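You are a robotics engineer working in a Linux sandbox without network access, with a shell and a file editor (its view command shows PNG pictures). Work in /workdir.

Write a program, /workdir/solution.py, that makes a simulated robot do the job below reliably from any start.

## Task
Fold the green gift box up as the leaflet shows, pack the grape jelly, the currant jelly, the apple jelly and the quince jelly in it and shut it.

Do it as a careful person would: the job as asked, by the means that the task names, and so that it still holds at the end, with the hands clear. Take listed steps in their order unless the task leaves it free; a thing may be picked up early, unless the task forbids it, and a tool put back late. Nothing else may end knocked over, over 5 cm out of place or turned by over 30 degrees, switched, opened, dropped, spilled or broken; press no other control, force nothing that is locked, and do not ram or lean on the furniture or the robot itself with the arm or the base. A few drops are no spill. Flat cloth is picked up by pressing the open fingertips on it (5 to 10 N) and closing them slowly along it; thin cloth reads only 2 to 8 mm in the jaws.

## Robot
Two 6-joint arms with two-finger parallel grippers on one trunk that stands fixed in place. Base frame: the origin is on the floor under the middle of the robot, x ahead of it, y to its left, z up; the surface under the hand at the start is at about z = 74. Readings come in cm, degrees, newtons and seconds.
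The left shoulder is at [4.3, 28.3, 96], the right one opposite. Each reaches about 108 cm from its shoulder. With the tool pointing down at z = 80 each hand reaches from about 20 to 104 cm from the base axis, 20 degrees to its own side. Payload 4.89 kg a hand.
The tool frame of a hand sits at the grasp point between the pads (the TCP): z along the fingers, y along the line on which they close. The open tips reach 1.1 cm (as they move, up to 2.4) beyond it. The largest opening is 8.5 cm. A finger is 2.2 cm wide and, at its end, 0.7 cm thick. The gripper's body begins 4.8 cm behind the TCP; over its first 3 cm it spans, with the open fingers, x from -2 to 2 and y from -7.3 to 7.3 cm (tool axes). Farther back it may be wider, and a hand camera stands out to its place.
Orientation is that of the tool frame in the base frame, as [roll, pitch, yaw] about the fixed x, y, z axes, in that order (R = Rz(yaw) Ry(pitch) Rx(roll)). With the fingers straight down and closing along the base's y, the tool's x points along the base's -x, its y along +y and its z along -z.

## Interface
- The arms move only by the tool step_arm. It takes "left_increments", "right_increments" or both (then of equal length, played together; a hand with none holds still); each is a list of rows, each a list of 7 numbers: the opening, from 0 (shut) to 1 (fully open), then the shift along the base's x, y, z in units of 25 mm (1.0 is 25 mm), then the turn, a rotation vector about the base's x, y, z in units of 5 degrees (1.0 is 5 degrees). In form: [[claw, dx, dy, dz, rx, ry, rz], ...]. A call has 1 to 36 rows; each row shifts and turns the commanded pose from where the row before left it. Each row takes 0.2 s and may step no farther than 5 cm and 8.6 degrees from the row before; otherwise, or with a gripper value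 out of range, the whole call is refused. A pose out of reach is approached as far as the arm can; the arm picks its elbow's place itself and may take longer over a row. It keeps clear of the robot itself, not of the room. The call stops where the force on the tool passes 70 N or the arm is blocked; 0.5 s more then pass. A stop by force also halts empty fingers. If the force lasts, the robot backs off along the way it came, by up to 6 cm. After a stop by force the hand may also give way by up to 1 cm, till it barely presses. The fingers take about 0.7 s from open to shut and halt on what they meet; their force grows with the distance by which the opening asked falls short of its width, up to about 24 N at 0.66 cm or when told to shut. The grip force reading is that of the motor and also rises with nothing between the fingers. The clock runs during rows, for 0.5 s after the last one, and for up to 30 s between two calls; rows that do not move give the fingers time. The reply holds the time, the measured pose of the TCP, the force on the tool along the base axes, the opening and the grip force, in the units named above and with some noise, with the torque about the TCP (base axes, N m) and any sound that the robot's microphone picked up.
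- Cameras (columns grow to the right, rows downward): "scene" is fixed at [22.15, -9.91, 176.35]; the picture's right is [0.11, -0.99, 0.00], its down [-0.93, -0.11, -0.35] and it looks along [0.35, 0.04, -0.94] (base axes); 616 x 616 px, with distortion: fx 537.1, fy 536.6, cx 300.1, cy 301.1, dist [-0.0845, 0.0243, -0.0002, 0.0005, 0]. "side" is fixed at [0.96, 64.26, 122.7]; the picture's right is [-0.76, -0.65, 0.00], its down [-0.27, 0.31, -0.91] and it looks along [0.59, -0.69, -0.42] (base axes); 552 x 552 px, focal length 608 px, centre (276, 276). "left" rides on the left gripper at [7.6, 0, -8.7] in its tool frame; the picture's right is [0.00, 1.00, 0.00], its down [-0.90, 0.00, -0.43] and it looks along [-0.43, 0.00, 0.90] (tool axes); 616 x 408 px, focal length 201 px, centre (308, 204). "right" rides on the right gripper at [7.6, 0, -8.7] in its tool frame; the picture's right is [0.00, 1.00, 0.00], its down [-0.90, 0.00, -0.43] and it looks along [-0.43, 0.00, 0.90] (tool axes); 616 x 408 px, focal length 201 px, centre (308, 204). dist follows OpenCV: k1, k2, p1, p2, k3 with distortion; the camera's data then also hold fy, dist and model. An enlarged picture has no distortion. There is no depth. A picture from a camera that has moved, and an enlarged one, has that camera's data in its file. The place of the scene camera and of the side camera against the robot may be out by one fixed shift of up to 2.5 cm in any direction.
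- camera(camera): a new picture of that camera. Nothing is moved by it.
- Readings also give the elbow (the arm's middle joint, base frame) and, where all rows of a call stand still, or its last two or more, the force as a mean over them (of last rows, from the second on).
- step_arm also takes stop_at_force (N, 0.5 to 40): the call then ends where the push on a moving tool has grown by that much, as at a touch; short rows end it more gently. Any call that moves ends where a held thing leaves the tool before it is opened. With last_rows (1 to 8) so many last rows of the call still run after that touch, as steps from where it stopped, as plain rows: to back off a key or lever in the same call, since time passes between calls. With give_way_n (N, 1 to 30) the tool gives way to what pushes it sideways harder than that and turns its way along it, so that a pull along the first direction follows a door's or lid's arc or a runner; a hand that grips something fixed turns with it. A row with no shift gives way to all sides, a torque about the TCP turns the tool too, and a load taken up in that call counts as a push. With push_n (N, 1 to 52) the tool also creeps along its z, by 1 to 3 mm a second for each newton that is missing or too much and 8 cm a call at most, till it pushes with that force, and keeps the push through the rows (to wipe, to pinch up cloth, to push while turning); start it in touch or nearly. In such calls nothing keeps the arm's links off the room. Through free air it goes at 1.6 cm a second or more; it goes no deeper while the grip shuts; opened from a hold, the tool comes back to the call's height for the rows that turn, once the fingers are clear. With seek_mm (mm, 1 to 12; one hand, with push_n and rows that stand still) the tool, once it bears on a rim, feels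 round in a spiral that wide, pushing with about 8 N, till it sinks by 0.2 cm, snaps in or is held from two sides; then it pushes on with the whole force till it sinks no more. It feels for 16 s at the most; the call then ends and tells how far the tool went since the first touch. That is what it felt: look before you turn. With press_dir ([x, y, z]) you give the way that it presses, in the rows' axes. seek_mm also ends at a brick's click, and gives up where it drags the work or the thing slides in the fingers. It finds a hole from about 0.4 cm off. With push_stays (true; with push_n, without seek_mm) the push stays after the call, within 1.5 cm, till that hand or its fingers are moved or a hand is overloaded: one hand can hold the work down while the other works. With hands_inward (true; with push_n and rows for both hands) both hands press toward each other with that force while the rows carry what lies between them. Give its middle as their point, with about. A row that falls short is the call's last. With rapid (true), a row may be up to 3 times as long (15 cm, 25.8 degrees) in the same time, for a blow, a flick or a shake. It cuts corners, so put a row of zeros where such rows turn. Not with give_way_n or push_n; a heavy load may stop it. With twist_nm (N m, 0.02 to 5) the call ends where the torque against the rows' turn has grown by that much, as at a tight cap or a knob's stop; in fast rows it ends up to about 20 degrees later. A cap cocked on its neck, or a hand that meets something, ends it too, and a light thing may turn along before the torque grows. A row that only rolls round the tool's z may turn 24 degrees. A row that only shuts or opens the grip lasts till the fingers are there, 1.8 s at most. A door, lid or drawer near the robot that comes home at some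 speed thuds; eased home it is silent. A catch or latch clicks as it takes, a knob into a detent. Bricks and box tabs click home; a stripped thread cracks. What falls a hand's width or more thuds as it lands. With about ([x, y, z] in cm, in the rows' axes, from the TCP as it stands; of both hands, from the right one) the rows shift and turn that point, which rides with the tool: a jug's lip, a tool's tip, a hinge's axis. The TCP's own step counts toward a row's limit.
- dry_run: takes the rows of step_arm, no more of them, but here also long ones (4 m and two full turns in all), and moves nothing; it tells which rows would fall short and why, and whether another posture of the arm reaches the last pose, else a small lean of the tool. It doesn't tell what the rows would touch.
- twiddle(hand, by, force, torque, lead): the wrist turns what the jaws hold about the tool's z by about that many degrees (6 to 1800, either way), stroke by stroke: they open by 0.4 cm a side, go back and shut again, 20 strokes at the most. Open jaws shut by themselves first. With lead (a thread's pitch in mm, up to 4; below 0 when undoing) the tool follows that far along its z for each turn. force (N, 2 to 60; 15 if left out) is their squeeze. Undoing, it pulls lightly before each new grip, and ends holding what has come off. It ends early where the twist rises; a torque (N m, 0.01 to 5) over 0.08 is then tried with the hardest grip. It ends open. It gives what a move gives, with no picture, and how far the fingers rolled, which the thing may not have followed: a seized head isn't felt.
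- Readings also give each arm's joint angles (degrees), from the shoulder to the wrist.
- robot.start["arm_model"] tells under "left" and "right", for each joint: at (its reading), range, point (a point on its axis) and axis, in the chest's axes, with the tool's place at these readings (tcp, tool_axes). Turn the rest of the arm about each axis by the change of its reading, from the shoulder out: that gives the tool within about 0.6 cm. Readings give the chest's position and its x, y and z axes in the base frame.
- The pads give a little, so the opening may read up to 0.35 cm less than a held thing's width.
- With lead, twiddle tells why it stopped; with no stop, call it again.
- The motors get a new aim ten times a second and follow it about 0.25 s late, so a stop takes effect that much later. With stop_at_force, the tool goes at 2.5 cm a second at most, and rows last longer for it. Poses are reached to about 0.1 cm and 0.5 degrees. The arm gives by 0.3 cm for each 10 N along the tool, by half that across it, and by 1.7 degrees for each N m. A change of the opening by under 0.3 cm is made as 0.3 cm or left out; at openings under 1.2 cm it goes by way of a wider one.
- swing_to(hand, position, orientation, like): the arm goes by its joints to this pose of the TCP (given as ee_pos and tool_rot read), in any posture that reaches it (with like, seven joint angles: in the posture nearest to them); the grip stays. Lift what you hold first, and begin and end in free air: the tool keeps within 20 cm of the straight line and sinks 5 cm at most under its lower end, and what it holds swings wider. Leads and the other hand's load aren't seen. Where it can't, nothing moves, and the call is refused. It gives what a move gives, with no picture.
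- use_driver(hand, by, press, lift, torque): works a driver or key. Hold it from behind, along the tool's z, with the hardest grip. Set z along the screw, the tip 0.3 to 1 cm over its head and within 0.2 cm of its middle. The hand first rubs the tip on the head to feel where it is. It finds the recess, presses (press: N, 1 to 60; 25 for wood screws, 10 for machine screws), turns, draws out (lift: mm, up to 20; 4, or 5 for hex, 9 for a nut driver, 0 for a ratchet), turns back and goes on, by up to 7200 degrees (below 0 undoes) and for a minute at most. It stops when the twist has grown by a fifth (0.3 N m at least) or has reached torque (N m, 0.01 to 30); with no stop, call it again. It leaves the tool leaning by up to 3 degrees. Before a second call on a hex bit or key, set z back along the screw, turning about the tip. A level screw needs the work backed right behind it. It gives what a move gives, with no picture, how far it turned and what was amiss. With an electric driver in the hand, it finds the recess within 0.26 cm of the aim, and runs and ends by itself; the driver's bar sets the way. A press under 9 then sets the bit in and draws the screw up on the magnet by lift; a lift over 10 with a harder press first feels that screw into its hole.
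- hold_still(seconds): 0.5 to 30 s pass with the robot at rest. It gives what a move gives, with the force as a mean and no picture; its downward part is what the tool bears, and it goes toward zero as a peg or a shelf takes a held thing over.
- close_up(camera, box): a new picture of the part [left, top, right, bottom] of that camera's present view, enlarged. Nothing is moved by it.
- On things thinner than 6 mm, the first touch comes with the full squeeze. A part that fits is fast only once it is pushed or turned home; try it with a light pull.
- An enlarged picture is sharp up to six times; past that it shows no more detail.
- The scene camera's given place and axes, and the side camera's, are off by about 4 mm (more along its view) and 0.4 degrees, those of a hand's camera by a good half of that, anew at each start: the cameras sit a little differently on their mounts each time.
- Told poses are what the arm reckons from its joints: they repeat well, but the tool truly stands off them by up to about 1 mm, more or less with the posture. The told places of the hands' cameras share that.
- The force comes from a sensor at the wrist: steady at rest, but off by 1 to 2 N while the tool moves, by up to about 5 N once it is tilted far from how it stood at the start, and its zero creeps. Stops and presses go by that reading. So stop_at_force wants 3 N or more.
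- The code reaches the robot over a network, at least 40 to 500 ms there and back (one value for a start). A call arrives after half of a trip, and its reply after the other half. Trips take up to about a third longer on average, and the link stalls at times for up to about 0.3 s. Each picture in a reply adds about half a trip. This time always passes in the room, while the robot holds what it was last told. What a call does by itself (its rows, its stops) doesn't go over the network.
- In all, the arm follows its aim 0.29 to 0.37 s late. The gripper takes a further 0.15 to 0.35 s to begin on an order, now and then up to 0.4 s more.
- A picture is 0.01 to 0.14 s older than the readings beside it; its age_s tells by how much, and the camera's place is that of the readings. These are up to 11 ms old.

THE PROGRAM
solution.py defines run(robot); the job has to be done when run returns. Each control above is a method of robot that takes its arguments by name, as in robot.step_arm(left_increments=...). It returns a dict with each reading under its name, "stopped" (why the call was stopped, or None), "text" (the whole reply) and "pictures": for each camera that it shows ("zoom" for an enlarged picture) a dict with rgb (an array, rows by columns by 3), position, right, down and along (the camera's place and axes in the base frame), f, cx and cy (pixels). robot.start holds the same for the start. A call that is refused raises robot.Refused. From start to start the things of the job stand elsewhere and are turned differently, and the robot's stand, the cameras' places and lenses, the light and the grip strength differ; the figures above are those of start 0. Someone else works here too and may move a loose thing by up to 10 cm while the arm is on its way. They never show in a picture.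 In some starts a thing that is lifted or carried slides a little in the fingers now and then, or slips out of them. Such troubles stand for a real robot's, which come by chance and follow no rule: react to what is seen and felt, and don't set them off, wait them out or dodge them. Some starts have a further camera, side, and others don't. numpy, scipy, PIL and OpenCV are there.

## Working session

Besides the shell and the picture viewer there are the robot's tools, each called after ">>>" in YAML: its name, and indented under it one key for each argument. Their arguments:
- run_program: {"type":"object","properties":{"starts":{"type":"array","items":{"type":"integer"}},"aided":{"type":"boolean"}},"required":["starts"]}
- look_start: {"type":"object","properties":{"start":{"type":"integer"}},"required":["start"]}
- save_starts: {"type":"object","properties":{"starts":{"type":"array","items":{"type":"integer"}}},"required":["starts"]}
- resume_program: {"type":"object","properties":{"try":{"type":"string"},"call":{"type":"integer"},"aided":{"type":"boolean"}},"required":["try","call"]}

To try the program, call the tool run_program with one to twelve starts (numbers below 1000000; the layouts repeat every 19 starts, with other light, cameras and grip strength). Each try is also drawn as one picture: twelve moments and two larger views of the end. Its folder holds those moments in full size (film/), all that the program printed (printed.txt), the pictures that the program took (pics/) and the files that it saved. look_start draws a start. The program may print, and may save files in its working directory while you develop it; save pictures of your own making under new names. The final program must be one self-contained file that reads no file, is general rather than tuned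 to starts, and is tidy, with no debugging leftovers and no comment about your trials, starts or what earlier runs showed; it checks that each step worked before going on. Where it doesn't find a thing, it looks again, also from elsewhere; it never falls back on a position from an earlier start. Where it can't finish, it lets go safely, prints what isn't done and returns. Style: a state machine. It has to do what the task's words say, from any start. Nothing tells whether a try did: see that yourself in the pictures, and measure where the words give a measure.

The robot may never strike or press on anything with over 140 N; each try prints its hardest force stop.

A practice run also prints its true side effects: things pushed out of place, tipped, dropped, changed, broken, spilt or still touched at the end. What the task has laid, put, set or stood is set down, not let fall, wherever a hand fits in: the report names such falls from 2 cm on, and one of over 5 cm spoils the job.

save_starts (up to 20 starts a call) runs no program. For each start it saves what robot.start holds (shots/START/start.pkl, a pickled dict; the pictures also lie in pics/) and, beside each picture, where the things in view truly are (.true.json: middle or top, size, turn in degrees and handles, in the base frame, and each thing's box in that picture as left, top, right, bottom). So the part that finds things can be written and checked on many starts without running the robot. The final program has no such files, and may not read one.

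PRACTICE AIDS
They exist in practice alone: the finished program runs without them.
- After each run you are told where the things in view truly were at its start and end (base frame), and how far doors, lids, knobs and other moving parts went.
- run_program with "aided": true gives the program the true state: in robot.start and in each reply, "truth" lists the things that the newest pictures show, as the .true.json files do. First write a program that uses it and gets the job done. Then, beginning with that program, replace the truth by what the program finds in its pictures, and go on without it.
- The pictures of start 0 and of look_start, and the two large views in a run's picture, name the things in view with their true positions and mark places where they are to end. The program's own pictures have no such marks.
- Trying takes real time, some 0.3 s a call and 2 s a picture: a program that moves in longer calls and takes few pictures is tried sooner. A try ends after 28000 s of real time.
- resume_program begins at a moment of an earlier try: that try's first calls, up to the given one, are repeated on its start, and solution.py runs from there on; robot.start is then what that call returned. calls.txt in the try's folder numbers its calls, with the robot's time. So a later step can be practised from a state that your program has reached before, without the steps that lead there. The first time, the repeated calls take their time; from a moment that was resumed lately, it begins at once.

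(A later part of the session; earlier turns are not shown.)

View /workdir/dev/o.png

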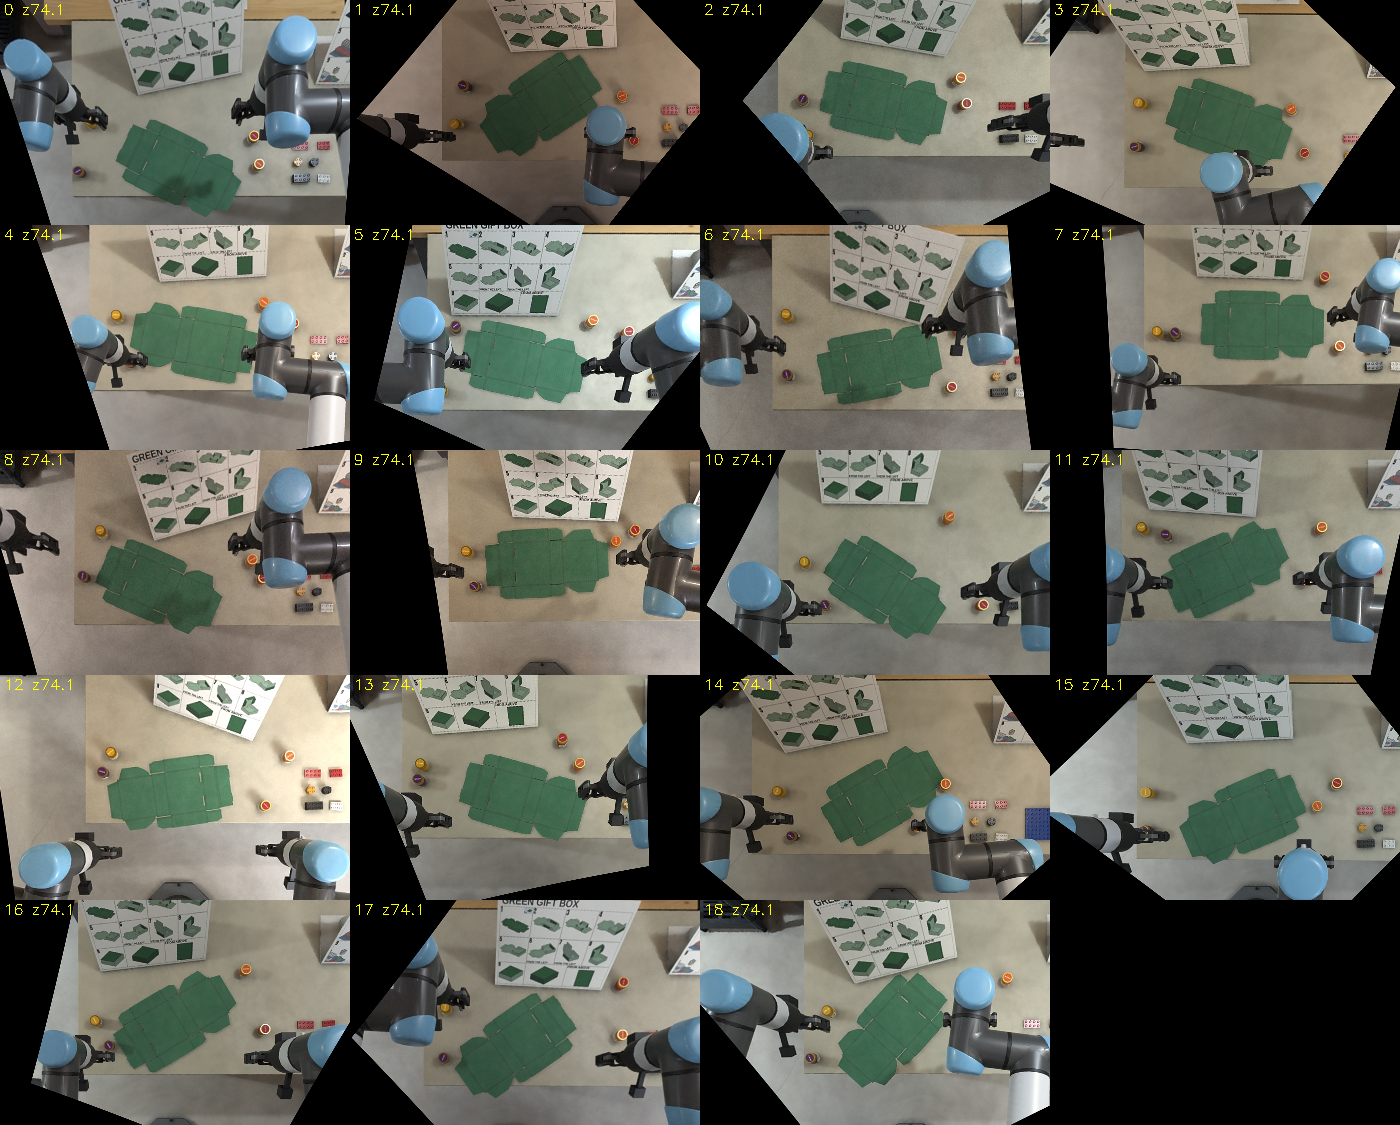

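```bash
cd /workdir; ls; ls dev; cat dev/lib.py
```

```text
all.png
dev
log.txt
pics
runs
shots
solution.py
start0
e1.py
e10.py
e11.py
e12.py
e13.py
e14.py
e15.py
e16.py
e17.py
e18.py
e19.py
e2.py
e20.py
e21.py
e22.py
e3.py
e4.py
e5.py
e6.py
e7.py
e8.py
e9.py
kin.py
last.sh
lib.py
lib_aided.py
mock.py
mosaic.py
o.png
sheet.py
tab.py
util.py
import numpy as np, cv2, time
from scipy.spatial.transform import Rotation as Rot, Slerp
np.set_printoptions(precision=2, suppress=True, linewidth=200)
HANDS=('left','right')
import builtins,traceback
def print(*a):
    with open('log.txt','a') as f: builtins.print(*a,file=f)
def run(robot):
    try: main(robot)
    except Exception as e:
        if type(robot).__name__=='Mock': raise
        print(traceback.format_exc()[-700:]); builtins.print('ERR',str(e)[:100])

DOWN=np.array([[-1.,0,0],[0,1,0],[0,0,-1]])
def rot(axis,deg): 
    a=np.array(axis,float); return Rot.from_rotvec(a/np.linalg.norm(a)*np.radians(deg)).as_matrix()
def rz(d): return rot([0,0,1],d)
SHORT={'right side':'Rs','left side':'Ls','right front ear':'Rfe','left front ear':'Lfe','right back ear':'Rbe','left back ear':'Lbe','front wall':'fw','wall top':'wt','inner wall':'iw','back wall':'bw','lid':'lid','right lid wing':'Rw','left lid wing':'Lw','lid flap':'flap'}
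class Rig:
    quiet=()
    def __init__(s,robot):
        s.robot=robot; s.r=robot.start; s.cmd={}; s.grip={}; s.T={}; s.n=0; s.holding=set(); s.mock=type(robot).__name__=='Mock'
        for h in HANDS: s.sync(h); s.grip[h]=float(np.clip(s.r[h+'_width']/8.5,0,1))
        s.note(s.r)
    def note(s,r):
        s.r={**{k:v for k,v in s.r.items() if 'mean' not in k and k!='heard'},'stopped':None,'pictures':{},**r}
        t=r.get('truth')
        if t:
            s.seen=[x['name'] for x in t]
            for x in t: s.T[x['name']]=x
    def pose(s,h): return np.array(s.r[h+'_ee_pos'],float), Rot.from_euler('xyz',s.r[h+'_tool_rot'],degrees=True).as_matrix()
    def sync(s,h): s.cmd[h]=s.pose(h)
    def force(s,h): return np.array(s.r[h+'_ft_force'],float)
    def angles(s):
        b=s.T['green gift box']
        return ' '.join(f"{v}{'' if 'green gift box '+k in s.seen else '?'}={s.T['green gift box '+k]['now']:.0f}" for k,v in SHORT.items() if v not in s.quiet and 'green gift box '+k in s.T and abs(s.T['green gift box '+k]['now'])>0.4)+f" | {b['centre']} {b['yaw']} t{b.get('tilt')}"
    def step(s,**kw):
        t=time.time(); s.note(s.robot.step_arm(**kw)); s.n+=1; s.dt=time.time()-t
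        return s.r
    def go(s,step=3.,turn=7.,**kw):
        paths={h:kw.pop(h) for h in HANDS if h in kw}
        n=len(next(iter(paths.values())))
        still=[h for h in s.holding if h not in paths]
        for h in still: paths[h]=[s.cmd[h]]*n
        way=[]; cur={h:(s.cmd[h][0],s.cmd[h][1],s.grip[h]) for h in paths}
        for i in range(n):
            k=1; d={}
            for h in paths:
                w=paths[h][i]; p,R=np.array(w[0],float),w[1]; g=w[2] if len(w)>2 and w[2] is not None else cur[h][2]
                dp=p-cur[h][0]; dr=Rot.from_matrix(R@cur[h][1].T).as_rotvec(degrees=True)
                k=max(k,int(np.ceil(np.linalg.norm(dp)/step-1e-6)),int(np.ceil(np.linalg.norm(dr)/turn-1e-6))); d[h]=(cur[h],dp,dr,g); cur[h]=(p,R,g)
            for j in range(1,k+1): way.append({h:(c[0]+dp*j/k,Rot.from_rotvec(dr*j/k,degrees=True).as_matrix()@c[1],g) for h,(c,dp,dr,g) in d.items()})
        while way:
            rows={h:[] for h in paths}; m=0
            for w in way[:36]:
                d={h:(w[h][0]-s.cmd[h][0],Rot.from_matrix(w[h][1]@s.cmd[h][1].T).as_rotvec(degrees=True)) for h in paths}
                k=max(max(1,int(np.ceil(np.linalg.norm(a)/4.9)),int(np.ceil(np.linalg.norm(b)/8.55))) for a,b in d.values())
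                if len(rows[h])+k>36: break
                for h in paths:
                    rows[h]+=[[float(w[h][2]),*map(float,d[h][0]/k/2.5),*map(float,d[h][1]/k/5)]]*k; s.cmd[h]=w[h][:2]; s.grip[h]=w[h][2]
                m+=1
            s.step(**{h+'_increments':rows[h] for h in rows},**kw)
            for h in HANDS:
                if h not in paths: s.sync(h)
            if 'out of reach' in s.r['text'] and not s.r['stopped']: s.r['stopped']='out of reach'
            if s.r['stopped'] or 'push_n' in kw:
                for h in paths:
                    if h not in still: s.sync(h)
            if s.r['stopped'] and 'left the tool' in s.r['stopped']:
                print('(left the tool)'); m=max(0,int(s.r['stopped'].split()[3])-1); s.r['stopped']=None
            elif s.r['stopped']: break
            way=way[m:]
        return s.r

def ext(g): return 1.1+np.sqrt(5.715**2-(3.76-4.25*(1-g))**2)-4.30-0.09*(1-g)

def cs(d): return np.cos(np.radians(d)),np.sin(np.radians(d))
class Job(Rig):
    TOP=166
    def __init__(s,robot):
        super().__init__(robot); s.frame()
        s.F,s.L=('left','right') if s.B[1,1]<0 else ('right','left')
    def frame(s):
        b=s.T['green gift box']; s.C=np.array([*b['centre'][:2],74.]); s.B=rz(b['yaw'])
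        if s.B[0,0]>0: s.B[:,0]*=-1
    def W(s,p): return s.C+s.B@np.array(p,float)
    def ori(s,cam=0,lean=(0,0)):
        R=rz(cam+180)@DOWN; a=np.hypot(*lean)
        if a>0: R=rot([-lean[1],lean[0],0],a)@R
        return s.lift(R)
    def lift(s,R):
        x,z=s.B@R[:,0],s.B@R[:,2]; return np.stack([x,np.cross(z,x),z],1)
    def at(s,p,R,g=0,off=(0,0)):
        return (s.W(p)-R@np.array([off[0],off[1],ext(g)]),R,g)
    def tip(s,h):
        p,R=s.pose(h); return s.B.T@(p+R[:,2]*ext(s.r[h+'_width']/8.53)-s.C)
    def f(s,h): return s.B.T@s.force(h)
    def show(s,tag,h):
        o='left' if h=='right' else 'right'; st=s.r['stopped'] or ''
        print(tag,'STOP' if 'as was asked' in st else st[:150],'e',s.tip(h),'F',s.f(h).round(1),'Fo',s.f(o).round(1),s.angles(),f"t={s.r['time']}",{k:v for k,v in s.r.items() if 'sound' in k or 'short' in k or 'heard' in k} or '')
    def mv(s,h,*w,**kw):
        s.go(**{h:list(w)},**kw)
        if s.r['stopped'] and 'as was asked' not in s.r['stopped']: raise RuntimeError(s.r['stopped'])
        extra=[l for l in s.r['text'].split('\n') if not l.startswith(('time','left_','right_','chest','stopped in','stops so far','left joints','right joints'))]
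        if extra: print('>>',extra)
    def rel(s,h,d,**kw): return s.mv(h,(s.cmd[h][0]+s.B@np.array(d,float),s.cmd[h][1]),**kw)
    def pic(s,c): s.note(s.robot.camera(camera=c))
    def wait(s,t): s.note(s.robot.hold_still(seconds=t))
    def zoom(s,c,p,size):
        cam=s.cams[c]; d=s.W(p)-cam['position']; z=d@cam['along']
        u=cam['f']*(d@cam['right'])/z+cam['cx']; v=cam['f']*(d@cam['down'])/z+cam['cy']; r=cam['f']*size/z/2
        n=cam['rgb'].shape[0]
        s.note(s.robot.close_up(camera=c,box=[int(max(u-r,0)),int(max(v-r,0)),int(min(u+r,n)),int(min(v+r,n))]))
    def view(s,p=(0,0,3),size=34,c='side'):
        if not hasattr(s,'cams'): s.cams=dict(s.robot.start.get('pictures') or {})
        if c not in s.cams: s.pic(c); s.cams[c]=s.r['pictures'][c]
        s.zoom(c,p,size)
    def up(s,h,z=8):
        p,R=s.pose(h); dz=max(0,z-s.tip(h)[2]); return (p+[0,0,dz],R)
    def other(s,h): return 'left' if h=='right' else 'right'
    def dwell(s,h,t): s.mv(h,*[s.cmd[h]]*int(t/.2))
    def land(s,h,p,R,g=0,z=8,top=.27):
        s.holding.discard(h)
        s.mv(h,s.up(h,z),s.at((*p,z),R,g),s.at((*p,top+1.6),R,g),step=4.5,turn=8.5); s.sync(h)
        s.mv(h,s.at((*p,top+.7),R,g),s.at((*p,top-.8),R,g),stop_at_force=4,step=.4)
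    def press(s,h,N):
        for i in range(0 if s.mock else 3):
            d=N-s.f(h)[2]
            if abs(d)<.12*N+1: break
            s.rel(h,(d*.0065,0,-d/34),step=.5)
        s.holding.add(h); s.show('press',h)
    def drag(s,h,centre,yaw):
        R=s.ori(0); s.land(h,(0,0),R,.9); s.press(h,20)
        p,R=s.cmd[h]; dy=(yaw-s.T['green gift box']['yaw']+90)%180-90
        s.mv(h,(np.array([*centre,p[2]]),rz(dy)@R),step=1.5,turn=4)
        s.holding.discard(h); s.mv(h,s.up(h,8)); s.view(); s.frame(); s.show('dragged',h)
    def lift_edge(s,h,edge,push,hinge,axis,angles,R,N=22,lead=1.1,holdN=50,aim=None):
        """edge: point on the card's edge; push: unit direction into the card; hinge, axis: the crease"""
        edge=np.array([*edge,0.]); push=np.array([*push,0.]); hinge=np.array([*hinge,.135]); axis=np.array([*axis,0.])
        o=s.other(h)
        s.land(h,(edge-push*(lead+.7))[:2],R,0,top=0); s.show('table',h)
        s.press(o,holdN)
        s.rel(h,push*1.1+[0,0,-.08],step=.3); s.show('in',h)
        if aim is not None: push=np.array([*aim,0.])-edge; push/=np.linalg.norm(push)
        for i in range(0 if s.mock else 3):
            f=-s.f(h)@push
            if f>N-3: break
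            s.rel(h,(push+[0,0,-.4*max(0,push[0])])*(N-f)/30,step=.2); s.show('in',h)
        p0=s.cmd[h][0]+[0,0,s.f(h)[2]/30]; c=edge+push*(-s.f(h)@push)/30
        for part in angles:
            s.mv(h,*[(p0+s.B@(hinge+rot(axis,a)@(c-hinge)-c),R) for a in part]); s.show('arc',h)
    def fold_over(s,h,hinge,out,length,top,R,r=3.8,dwell=7,z=8,lead=1.1):
        hinge=np.array([*hinge,0.]); o=np.array([*out,0.]); Z=np.array([0,0,1.])
        P=lambda d,z:s.at(hinge+o*(d+lead)+Z*z,R)
        Q=lambda a:P(r*cs(a)[0]+.14*cs(a)[1],.14+r*cs(a)[1]-.14*cs(a)[0])
        s.mv(h,P(0,length+1.2),P(length+.5,length+1.2),P(length+.5,length*.4),P(length*.7,length*.4),*[Q(a) for a in np.linspace(65,top,9)],step=2); s.show('over',h)
        s.dwell(h,dwell)
        s.mv(h,Q(top-20),Q(top-40),Q(top-60),Q(top-80),P(.7,length+1),P(0,z),step=2); s.show('done',h); s.frame()
    def ear(s,h,sx,sy,top=155,dwell=7,a0=-65):
        R=s.ori(0)
        def P(a,z=1.4,r=4.0):
            c,n=cs(a); d=np.array([-sx*n,sy*c]); m=np.array([sx*c,sy*n])
            k=.14+1.1*abs(m[0])+1.25*abs(m[1])
            return s.at((*(np.array([sx*8.65,sy*7.06])+r*d+k*m),z),R)
        s.mv(h,s.up(h),P(a0,8),P(a0),*[P(a) for a in np.linspace(a0+15,top,int((top-a0)/13))],step=4,turn=8.5); s.show('ear',h)
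        s.dwell(h,dwell)
        s.mv(h,P(top-15),P(top-30),P(top-45),P(top-60),P(top-80),P(top-80,8)); s.show('done',h); s.frame()
    def goto(s,h,p,R=None,g=0,z=8):
        s.holding.discard(h); s.mv(h,s.up(h,z),s.at(p,s.ori() if R is None else R,g),step=4.5,turn=8.5); s.sync(h)
    def sides(s):
        for sx in (1,-1):
            if sx<0: s.goto(s.L,(3,12,8),s.ori(0,(0,30))); s.goto(s.F,(-13,-4,8))
            s.land(s.L,(-2*sx,1.5),s.ori(0,(0,30)))
            R=s.ori(0)
            s.lift_edge(s.F,(13.78*sx,-1.5),(-sx,0),(8.65*sx,0),(0,-sx),[(3,6,10,14,19,25),(32,40,48,57,66,75,85,95)],R,N=26)
            s.frame()
            s.fold_over(s.F,(8.65*sx,-3.5),(sx,0),5.13,s.TOP,R)
    def ears(s):
        s.goto(s.F,(-11,-12,8))
        s.land(s.L,(0,3),s.ori(0,(0,30))); s.press(s.L,20)
        for sx in (-1,1): s.ear(s.F,sx,-1)
        s.goto(s.L,(0,12,8),s.ori(0,(0,30))); s.goto(s.L,(-11,12,8))
        s.land(s.F,(0,-2),s.ori(0,(0,-30))); s.press(s.F,20)
        for sx in (-1,1): s.ear(s.L,sx,1)
    def pinch_side(s,h,y,cam):
        R=s.ori(cam,(0,15)); s.holding.discard(h)
        s.mv(h,s.up(h,8),s.at((9.3,y,8),R,.55),step=4.5,turn=8.5); s.sync(h)
        s.mv(h,s.at((9.3,y,1.9),R,.55),step=1.5)
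        s.mv(h,s.at((8.65,y,1.9),R,0),step=.2); s.dwell(h,.8); s.show('pinch',h); print(s.r[h+'_width'])
    def front_up(s):
        F,L=s.F,s.L
        def P(th,d=1.5,x=4.7):
            ph=np.clip(85-th,8,35); c,n=cs(th); E=np.array([-7.41-11*c-.135*n,.135+11*n-.135*c]); c,n=cs(ph)
            return s.at((x,*(E+d*np.array([n,-c])-1.1*np.array([c,n]))),s.ori(90,(0,-ph)))
        s.goto(F,(4.7,-21,8),s.ori(90,(0,-35)))
        s.pinch_side(L,3.5,90)
        s.rel(L,(0,0,4.5),step=1); s.holding.add(L); s.view(); s.show('lifted',L)
        p,R,_=P(13.5)
        s.mv(F,(p+s.B@[0,-2.5,3],R),(p+s.B@[0,-2.5,0.3],R),(p,R),step=1.5); s.show('under',F)
        s.rel(L,(0,0,-4.5),step=.7); s.show('down',L); s.press(L,15); s.view()
        for part in ((16,20,24,28,32),(37,42,47,52,57),(62,67,72,76,80,84)):
            s.mv(F,*[P(a) for a in part]); s.show('up',F)
        s.view(); s.dwell(F,4)
        s.mv(F,*[P(a) for a in (75,65,55,45,38)]); s.show('back',F)
        s.holding.discard(L); s.mv(L,(*s.pose(L),.45),(*s.pose(L),.45),(*s.pose(L),.45)); s.mv(L,s.up(L,8)); s.view(); s.frame(); s.show('rest',F)
    def roll(s):
        F,L=s.F,s.L; R=s.ori(-90)
        def P(th): c,n=cs(th); return s.at((0,-7.41-10.75*c-.135*n-1.1,.135+10.75*n-.135*c-1.8),R)
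        def Q(g,r=3.6):
            c,n=cs(min(g,90)); B=np.array([-7.41+.69*n,5.22+.69*c]); c,n=cs(g); N=np.array([-c,n]); C=B+r*np.array([n,c])+.135*N
            return s.at((0,C[0]+(-1.1 if g<85 else 1.1 if g>95 else 0),C[1]),R)
        s.mv(F,s.up(F,9),s.at((0,-18,9),s.ori(0)),s.at((0,-18,9),R),P(35),step=4,turn=8.5); s.sync(F)
        s.land(L,(0,5),s.ori(0,(0,33))); s.press(L,30)
        s.mv(F,*[P(a) for a in range(40,91,5)]); s.show('wall',F); s.view((0,-6,4),22)
        for part in (range(5,46,5),range(50,81,5),range(100,116,5),range(120,136,5),range(140,156,5),range(160,171,5),(174,178,182),(186,)):
            s.mv(F,*[Q(a,np.interp(a,(80,150),(3.6,4.2))) for a in part]); s.view((0,-6,4),22); s.show(f'roll{part[-1]}',F)
        s.mv(F,Q(165,4.2),s.at((0,-3,7),R)); s.view((0,-6,4),22); s.show('open',F)
    def back_up(s):
        F,L=s.F,s.L; R=s.ori(0)
        def P(th,d=1.5):
            ph=np.clip(85-th,8,35); c,n=cs(th); E=np.array([7.4+23.25*c+.135*n,.135+23.25*n-.135*c]); c,n=cs(ph)
            return s.at((0,*(E+d*np.array([-n,-c])+1.1*np.array([c,-n]))),s.ori(-90,(0,ph)))
        s.goto(L,(0,20,9),s.ori(0,(0,30))); s.goto(L,(0,33,8),s.ori(-90,(0,35)))
        s.holding.discard(F); s.mv(F,s.up(F,8),s.at((0,-7.06,8),R,.5),step=4.5,turn=8.5); s.sync(F)
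        s.mv(F,s.at((0,-7.06,2.6),R,.5),step=1.5); s.mv(F,s.at((0,-7.06,2.0),R,0),step=.2); s.dwell(F,.8); s.show('pinch',F); print(s.r[F+'_width'])
        p0,R0=s.cmd[F]; e=s.W((0,-7.55,0)); ax=np.cross(s.B[:,1],[0,0,1])
        T=lambda a:(e+rot(ax,a)@(p0-e),rot(ax,a)@R0)
        s.mv(F,T(3.5),T(7)); s.holding.add(F); s.view((0,10,3),50); s.show('tipped',F)
        p,R,_=P(6.3)
        s.mv(L,(p+s.B@[0,2.5,3],R),(p+s.B@[0,2.5,0.3],R),(p,R),step=1.5); s.show('under',L)
        s.mv(F,T(3.5),T(0)); s.press(F,10); s.view((0,10,3),50)
        for part in ((9,12,16,20,24,28,32),(37,42,47,52,57),(62,67,72,76,80,84,88,92)):
            s.mv(L,*[P(a) for a in part]); s.view((0,10,8),50); s.show('up',L)
        s.dwell(L,3)
        s.mv(L,*[P(a) for a in (85,75,65,55,45,35)]); s.show('back',L)
        s.mv(L,(s.cmd[L][0]+s.B@[0,4,0],s.cmd[L][1])); s.view((0,10,8),50); s.show('rest',L)
    def lid_down(s):
        F,L=s.F,s.L; R=s.ori(0,(0,-30))
        s.holding.discard(F); s.mv(F,*[(*s.pose(F),.45)]*3); s.mv(F,s.up(F,8))
        s.goto(L,(0,36,12),s.ori(0))
        def P(th,r=10.5): c,n=cs(th); return s.at((0,7.4+r*c-.6*n,.135+r*n+.6*c),R)
        s.mv(F,s.at((0,2,14),R),P(70),*[P(a) for a in (60,50,40,30,20,10,5)]); s.sync(F)
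        s.mv(F,s.at((0,17.9,-.5),R),stop_at_force=6,step=.4); s.view((0,10,3),50); s.show('flat',F)
    def over(s,h,hinge,out,length,top,R,r=3.2,dwell=7,z=8):
        hinge=np.array([*hinge,0.]); o=np.array([*out,0.]); Z=np.array([0,0,1.])
        P=lambda d,z:s.at(hinge+o*(d+1.1)+Z*z,R)
        Q=lambda a:P(r*cs(a)[0]+.14*cs(a)[1],.14+r*cs(a)[1]-.14*cs(a)[0])
        s.mv(h,P(0,length+1.2),P(length+.5,length+1.2),P(length+.5,length*.4),P(length*.7,length*.4),*[Q(a) for a in np.linspace(65,top,10)],step=2); s.view((0,20,3),34); s.show('over',h)
        s.dwell(h,dwell)
        s.mv(h,*[Q(a) for a in np.linspace(top-20,85,5)],P(.7,length+1),P(0,z),step=2); s.view((0,20,3),34); s.show('done',h)
    def lidframe(s):
        c=np.array([*s.T['green gift box lid']['centre'][:2],74.]); s.C=c-s.B@[0,19.42,0]
    def flap(s):
        R=s.ori(90)
        s.lift_edge(s.L,(0,30.65),(0,-1),(0,26.32),(1,0),[(3,6,10,14,19,25),(32,40,48,57,66,75,85,95)],R,N=24,lead=1.1)
        s.view((0,20,3),34); s.lidframe()
        s.dwell(s.L,2); s.rel(s.L,(0,0,1.5),step=.5); s.rel(s.L,(0,2,3))
    def wing(s,sx):
        R=s.ori(0)
        s.lift_edge(s.L,(12.55*sx,21.5),(-sx,0),(8.22*sx,0),(0,-sx),[(3,6,10,14,19,25),(32,40,48,57,66,75,85,95)],R,N=24)
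        s.view((0,20,3),34); s.lidframe()
        s.over(s.L,(8.22*sx,23),(sx,0),4.33,161,R)
    def lid_free(s):
        F,L=s.F,s.L; R=s.ori(0,(0,-30))
        def P(th,r=10.5): c,n=cs(th); return s.at((0,7.4+r*c-.6*n,.135+r*n+.6*c),R)
        s.goto(L,(16,34,12),s.ori(0)); s.holding.discard(F)
        s.mv(F,*[P(a) for a in range(4,49,4)],P(60),P(70),s.at((0,10,22),R)); s.sync(F); s.wait(1.5); s.view((0,10,3),50); s.frame(); s.show('free',F)
    def pack(s,name,slot):
        j=np.array(s.T[name]['centre']); h='left' if j[1]>0 else 'right'; o=s.other(h)
        cam=-90 if h==s.F else -90
        R=s.ori(cam); q=lambda p,g:(np.array(p)-R[:,2]*0,R,g)
        s.mv(h,s.up(h,22),q([*j[:2],98],.9),step=4.5,turn=8.5); s.sync(h)
        s.mv(h,q([*j[:2],81],.9),q([*j[:2],77.2],.9),step=3); s.mv(h,q([*j[:2],77.2],.3)); s.dwell(h,.8); s.show('grip',h); print(s.r[h+'_width'])
        t=s.W((*slot,0)); s.mv(h,q([*j[:2],98],.3),q([*t[:2],98],.3),q([*t[:2],79],.3),step=4); s.dwell(h,.6); s.show('over',h)
        s.mv(h,q([*t[:2],76.8],.3),stop_at_force=4,step=.4); s.show('down',h)
        s.mv(h,*[(*s.cmd[h],.6)]*4); s.mv(h,s.up(h,10)); s.mv(h,s.up(h,22),q([60,30 if h=='left' else -30,98],.9),step=4.5); s.view((0,5,3),40)
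    def shut(s):
        F,L=s.F,s.L
        def P(th,d=2.,E=18.9):
            ph=np.clip(85-th,10,35); c,n=cs(th); E=np.array([7.4+E*c+.135*n,.135+E*n-.135*c]); c,n=cs(ph)
            return s.at((0,*(E+d*np.array([-n,-c])+1.1*np.array([c,-n]))),s.ori(90,(0,ph)))
        def Q(g,r=None):
            r=r or np.interp(g,(30,60),(11.5,7)); c,n=cs(g); return s.at((0,7.4-r*n+.135*c+1.08,5.265+r*c+.135*n-.19),s.ori(90,(0,10)))
        def T(g,f,r):
            c,n=cs(g); H=np.array([7.4-13.79*n,5.265+13.79*c]); c,n=cs(g+f); C=H+r*np.array([-n,c])+.135*np.array([c,n])
            return s.at((0,C[0]-1.08,C[1]-.19),s.ori(-90,(0,-10)))
        RF=s.ori(-90,(0,-25))
        s.goto(F,(0,-10.5,9),RF,z=22); s.mv(F,s.at((0,-10.5,1.5),RF),s.at((0,-8.6,1.5),RF)); s.holding.add(F)
        p,R,_=P(25); s.mv(L,s.up(L,22),(p+s.B@[0,5,15],R,0),(p+s.B@[0,5,0],R),(p,R),step=4,turn=8.5); s.sync(L)
        s.mv(L,*[P(a) for a in range(30,91,5)]); s.view((0,5,6),40); s.show('up',L)
        for part in ((5,10,15,20,25,30),(35,40,45,50,55,60,64)):
            s.mv(L,*[Q(a) for a in part]); s.view((0,0,5),30); s.show(f'lid{part[-1]}',L)
        s.holding={L}
        p,R,_=T(64,40,3.5); s.mv(F,s.at((0,-12,2),RF),s.at((0,-12,11),RF),(p+s.B@[0,-1,1],R),(p,R)); s.view((0,0,5),30); s.show('ready',F)
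        s.mv(F,*[T(64,f,np.interp(f,(50,108),(3.5,3))) for f in (50,60,70,80,90,100,108)]); s.view((0,0,5),30); s.show('tuck',F)
        gs=(66,68,70,72,74,76); s.go(**{L:[Q(a) for a in gs],F:[T(a,np.interp(a,(64,76),(108,106)),np.interp(a,(64,76),(3,2.2))) for a in gs]}); s.view((0,0,5),30); s.show('in',F)
        s.mv(F,(s.cmd[F][0]+s.B@[0,-2,.5],s.cmd[F][1])); s.rel(F,(0,-6,4)); s.view((0,0,5),30); s.show('away',L)
        s.mv(L,*[Q(a,np.interp(a,(76,90),(7,10))) for a in (79,82,85,88,90,92)]); s.view((0,0,5),30); s.show('down',L)
        s.press(L,8); s.holding.discard(L); s.dwell(L,5); s.rel(L,(0,0,1),step=.3); s.view((0,0,5),30); s.show('rel',L)
        s.rel(L,(0,0,4),step=.5); s.view((0,0,5),30); s.show('rel',L); s.wait(20); s.view((0,0,5),30); s.show('later',L)
```

```bash
cd /workdir; for f in e14 e16 e18 e19 e22; do echo "## $f"; cat dev/$f.py; done; cat dev/util.py dev/last.sh dev/sheet.py; nproc; free -g
```

```text
## e14
def run(robot):
    g=Job(robot); F,L=g.F,g.L
    if not g.mock: g.drag(g.F,(68,-3),180)
    g.goto(g.F,(13,-4,8))
    g.sides(); g.view(); g.show('sides',g.F)
    g.ears(); g.view(); g.show('ears',g.F)
    g.goto(L,(0,12,8),g.ori(0,(0,30)))
    if not g.mock:
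        g.rel(F,(0,0,-.0)); g.press(F,20); g.rel(F,(0,6,0),step=1.5)
    g.goto(F,(0,-12,8),g.ori(0,(0,-30))); g.view(); g.frame()
    g.front_up(); g.roll()
## e16
def main(robot):
    g=Job(robot); F,L=g.F,g.L; s=g; g.quiet=('Rbe','Lbe','Rs','Ls'); R=s.ori(-90,(0,14))
    if g.mock: s.mv(L,s.at((0,5,.3),s.ori(0,(0,33)))); s.mv(F,s.at((0,-3.54,1.67),s.ori(-90)))
    s.holding={F,L}
    s.press(L,40)
    s.mv(F,s.at((0,-3.6,1.1),s.ori(-90,(0,7))),s.at((0,-3.75,.5),R)); s.show('low',F)
    for i in range(12):
        s.rel(F,(0,-.3,.06)); s.show('push',F)
        if s.f(F)[1]>35: break
    s.view((-4,-6,2),10)
    s.rel(F,(0,2.5,0)); s.show('back',F); s.rel(F,(0,0,6));  s.view((0,-6,4),22); s.show('up',F)
## e18
def main(robot):
    g=Job(robot); F,L=g.F,g.L; s=g; g.quiet=('Rbe','Lbe','Rs','Ls','Rfe','Lfe','fw'); R=s.ori(-90)
    if g.mock: s.mv(L,s.at((0,5,.3),s.ori(0,(0,33)))); s.mv(F,s.at((0,-7,7),s.ori(-90)))
    s.holding={L}
    s.mv(F,s.at((0,-7.05,5.5),R)); s.press(F,25); s.holding={L}; s.rel(F,(0,0,4)); s.show('seated',F)
    s.goto(F,(0,-22,9),s.ori(0))
    s.rel(L,(0,-10,0),step=1.5); s.goto(L,(0,12,8),s.ori(0,(0,30))); s.view(); s.frame()
    s.back_up()
## e19
def main(robot):
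    g=Job(robot); F,L=g.F,g.L; s=g; g.quiet=('Rs','Ls','Rfe','Lfe','fw','wt','iw'); R=s.ori(-90)
    if g.mock: s.mv(L,s.at((0,12,8),s.ori(0,(0,30)))); s.mv(F,s.at((0,-22,9),s.ori(0)))
    s.goto(L,(-5,12,8)); s.land(F,(0,-2),s.ori(0,(0,-30))); s.press(F,20)
    for sx in (-1,1): s.ear(L,sx,1,a0=60)
    s.goto(F,(0,-7,9)); s.view(); s.frame()
    s.back_up()
    s.lid_down()
## e22
def main(robot):
    g=Job(robot); F,L=g.F,g.L; s=g; g.quiet=('Rs','Ls','Rfe','Lfe','fw','wt','iw','Rbe','Lbe')
    if g.mock: s.mv(L,s.at((0,36,12),s.ori(0))); s.mv(F,s.at((0,17.9,.3),s.ori(0,(0,-30))))
    else: s.view((0,20,3),34); s.lidframe()
    s.flap()
    s.wing(-1)
    s.goto(L,(0,30,8),s.ori(0)); s.goto(L,(14,26,8),s.ori(0))
    s.wing(1)
    s.lid_free()
    if not g.mock: s.pic('scene'); s.pic('side')
    for n,p in (('grape',(3.4,-1.4)),('currant',(3.4,3.4)),('apple',(-3.4,-1.4)),('quince',(-3.4,3.4))): s.pack(n+' jelly',p)
    s.frame(); s.shut()
import json,pickle,numpy as np,cv2
def loadpic(p):
    c=json.load(open(p+'.json')); c={k:(np.array(v) if isinstance(v,list) else v) for k,v in c.items()}
    c['rgb']=cv2.imread(p+'.png')[:,:,::-1].copy(); return c
def project(c,P):
    d=np.asarray(P,float)-c['position']
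    z=d@c['along']; x=d@c['right']/z; y=d@c['down']/z
    if c.get('dist') is not None:
        k1,k2,p1,p2,k3=c['dist']; r2=x*x+y*y; g=1+k1*r2+k2*r2*r2+k3*r2**3
        x,y=x*g+2*p1*x*y+p2*(r2+2*x*x), y*g+p1*(r2+2*y*y)+2*p2*x*y
    return np.stack([c['f']*x+c['cx'],c.get('fy',c['f'])*y+c['cy']],-1)
def truth(s):
    st=pickle.load(open(f'/workdir/shots/{s}/start.pkl','rb')); T={}
    for c in st['pictures']:
        for t in json.load(open(f'/workdir/shots/{s}/pics/000_{c}.true.json'))['things']: T[t['name']]=t
    return st,T
def ortho(c,ctr,yaw,z,xr,yr,ppc):
    xs=np.arange(xr[0],xr[1],1/ppc); ys=np.arange(yr[1],yr[0],-1/ppc)
    X,Y=np.meshgrid(xs,ys); a=np.radians(yaw)
    P=np.stack([ctr[0]+X*np.cos(a)-Y*np.sin(a),ctr[1]+X*np.sin(a)+Y*np.cos(a),X*0+z],-1)
    uv=project(c,P).astype(np.float32)
    return cv2.remap(c['rgb'],uv[...,0]-.5,uv[...,1]-.5,cv2.INTER_CUBIC)
#!/bin/bash
# print the newest run's log (or that of runs/$2*)
d=$(ls -d /workdir/runs/$2* | tail -1); echo $d; cat $d/log.txt $d/printed.txt 2>/dev/null | cut -c1-${1:-230}
import sys,glob,cv2,numpy as np
d=sorted(glob.glob('/workdir/runs/*'))[-1] if len(sys.argv)<2 or sys.argv[1]=='-' else glob.glob(f'/workdir/runs/{sys.argv[1]}*')[0]
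fs=sorted(glob.glob(d+'/pics/'+(sys.argv[2] if len(sys.argv)>2 else '*zoom')+'.png'))
if len(sys.argv)>3: fs=eval('fs['+sys.argv[3]+']')
n=int(sys.argv[4]) if len(sys.argv)>4 else 4; w=1400//n; ims=[]
for f in fs:
    im=cv2.imread(f); im=cv2.resize(im,(w,int(w*im.shape[0]/im.shape[1])),interpolation=cv2.INTER_AREA); cv2.putText(im,f.split('/')[-1][:-4],(3,14),0,.5,(0,255,255),1); ims.append(im)
H=max(i.shape[0] for i in ims); ims=[np.pad(i,((0,H-i.shape[0]),(0,0),(0,0))) for i in ims]
while len(ims)%n: ims.append(ims[0]*0)
cv2.imwrite('/workdir/dev/o.png',np.vstack([np.hstack(ims[i:i+n]) for i in range(0,len(ims),n)]))
2
               total        used        free      shared  buff/cache   available
Mem:               3           0           3           0           0           3
Swap:              0           0           0
```

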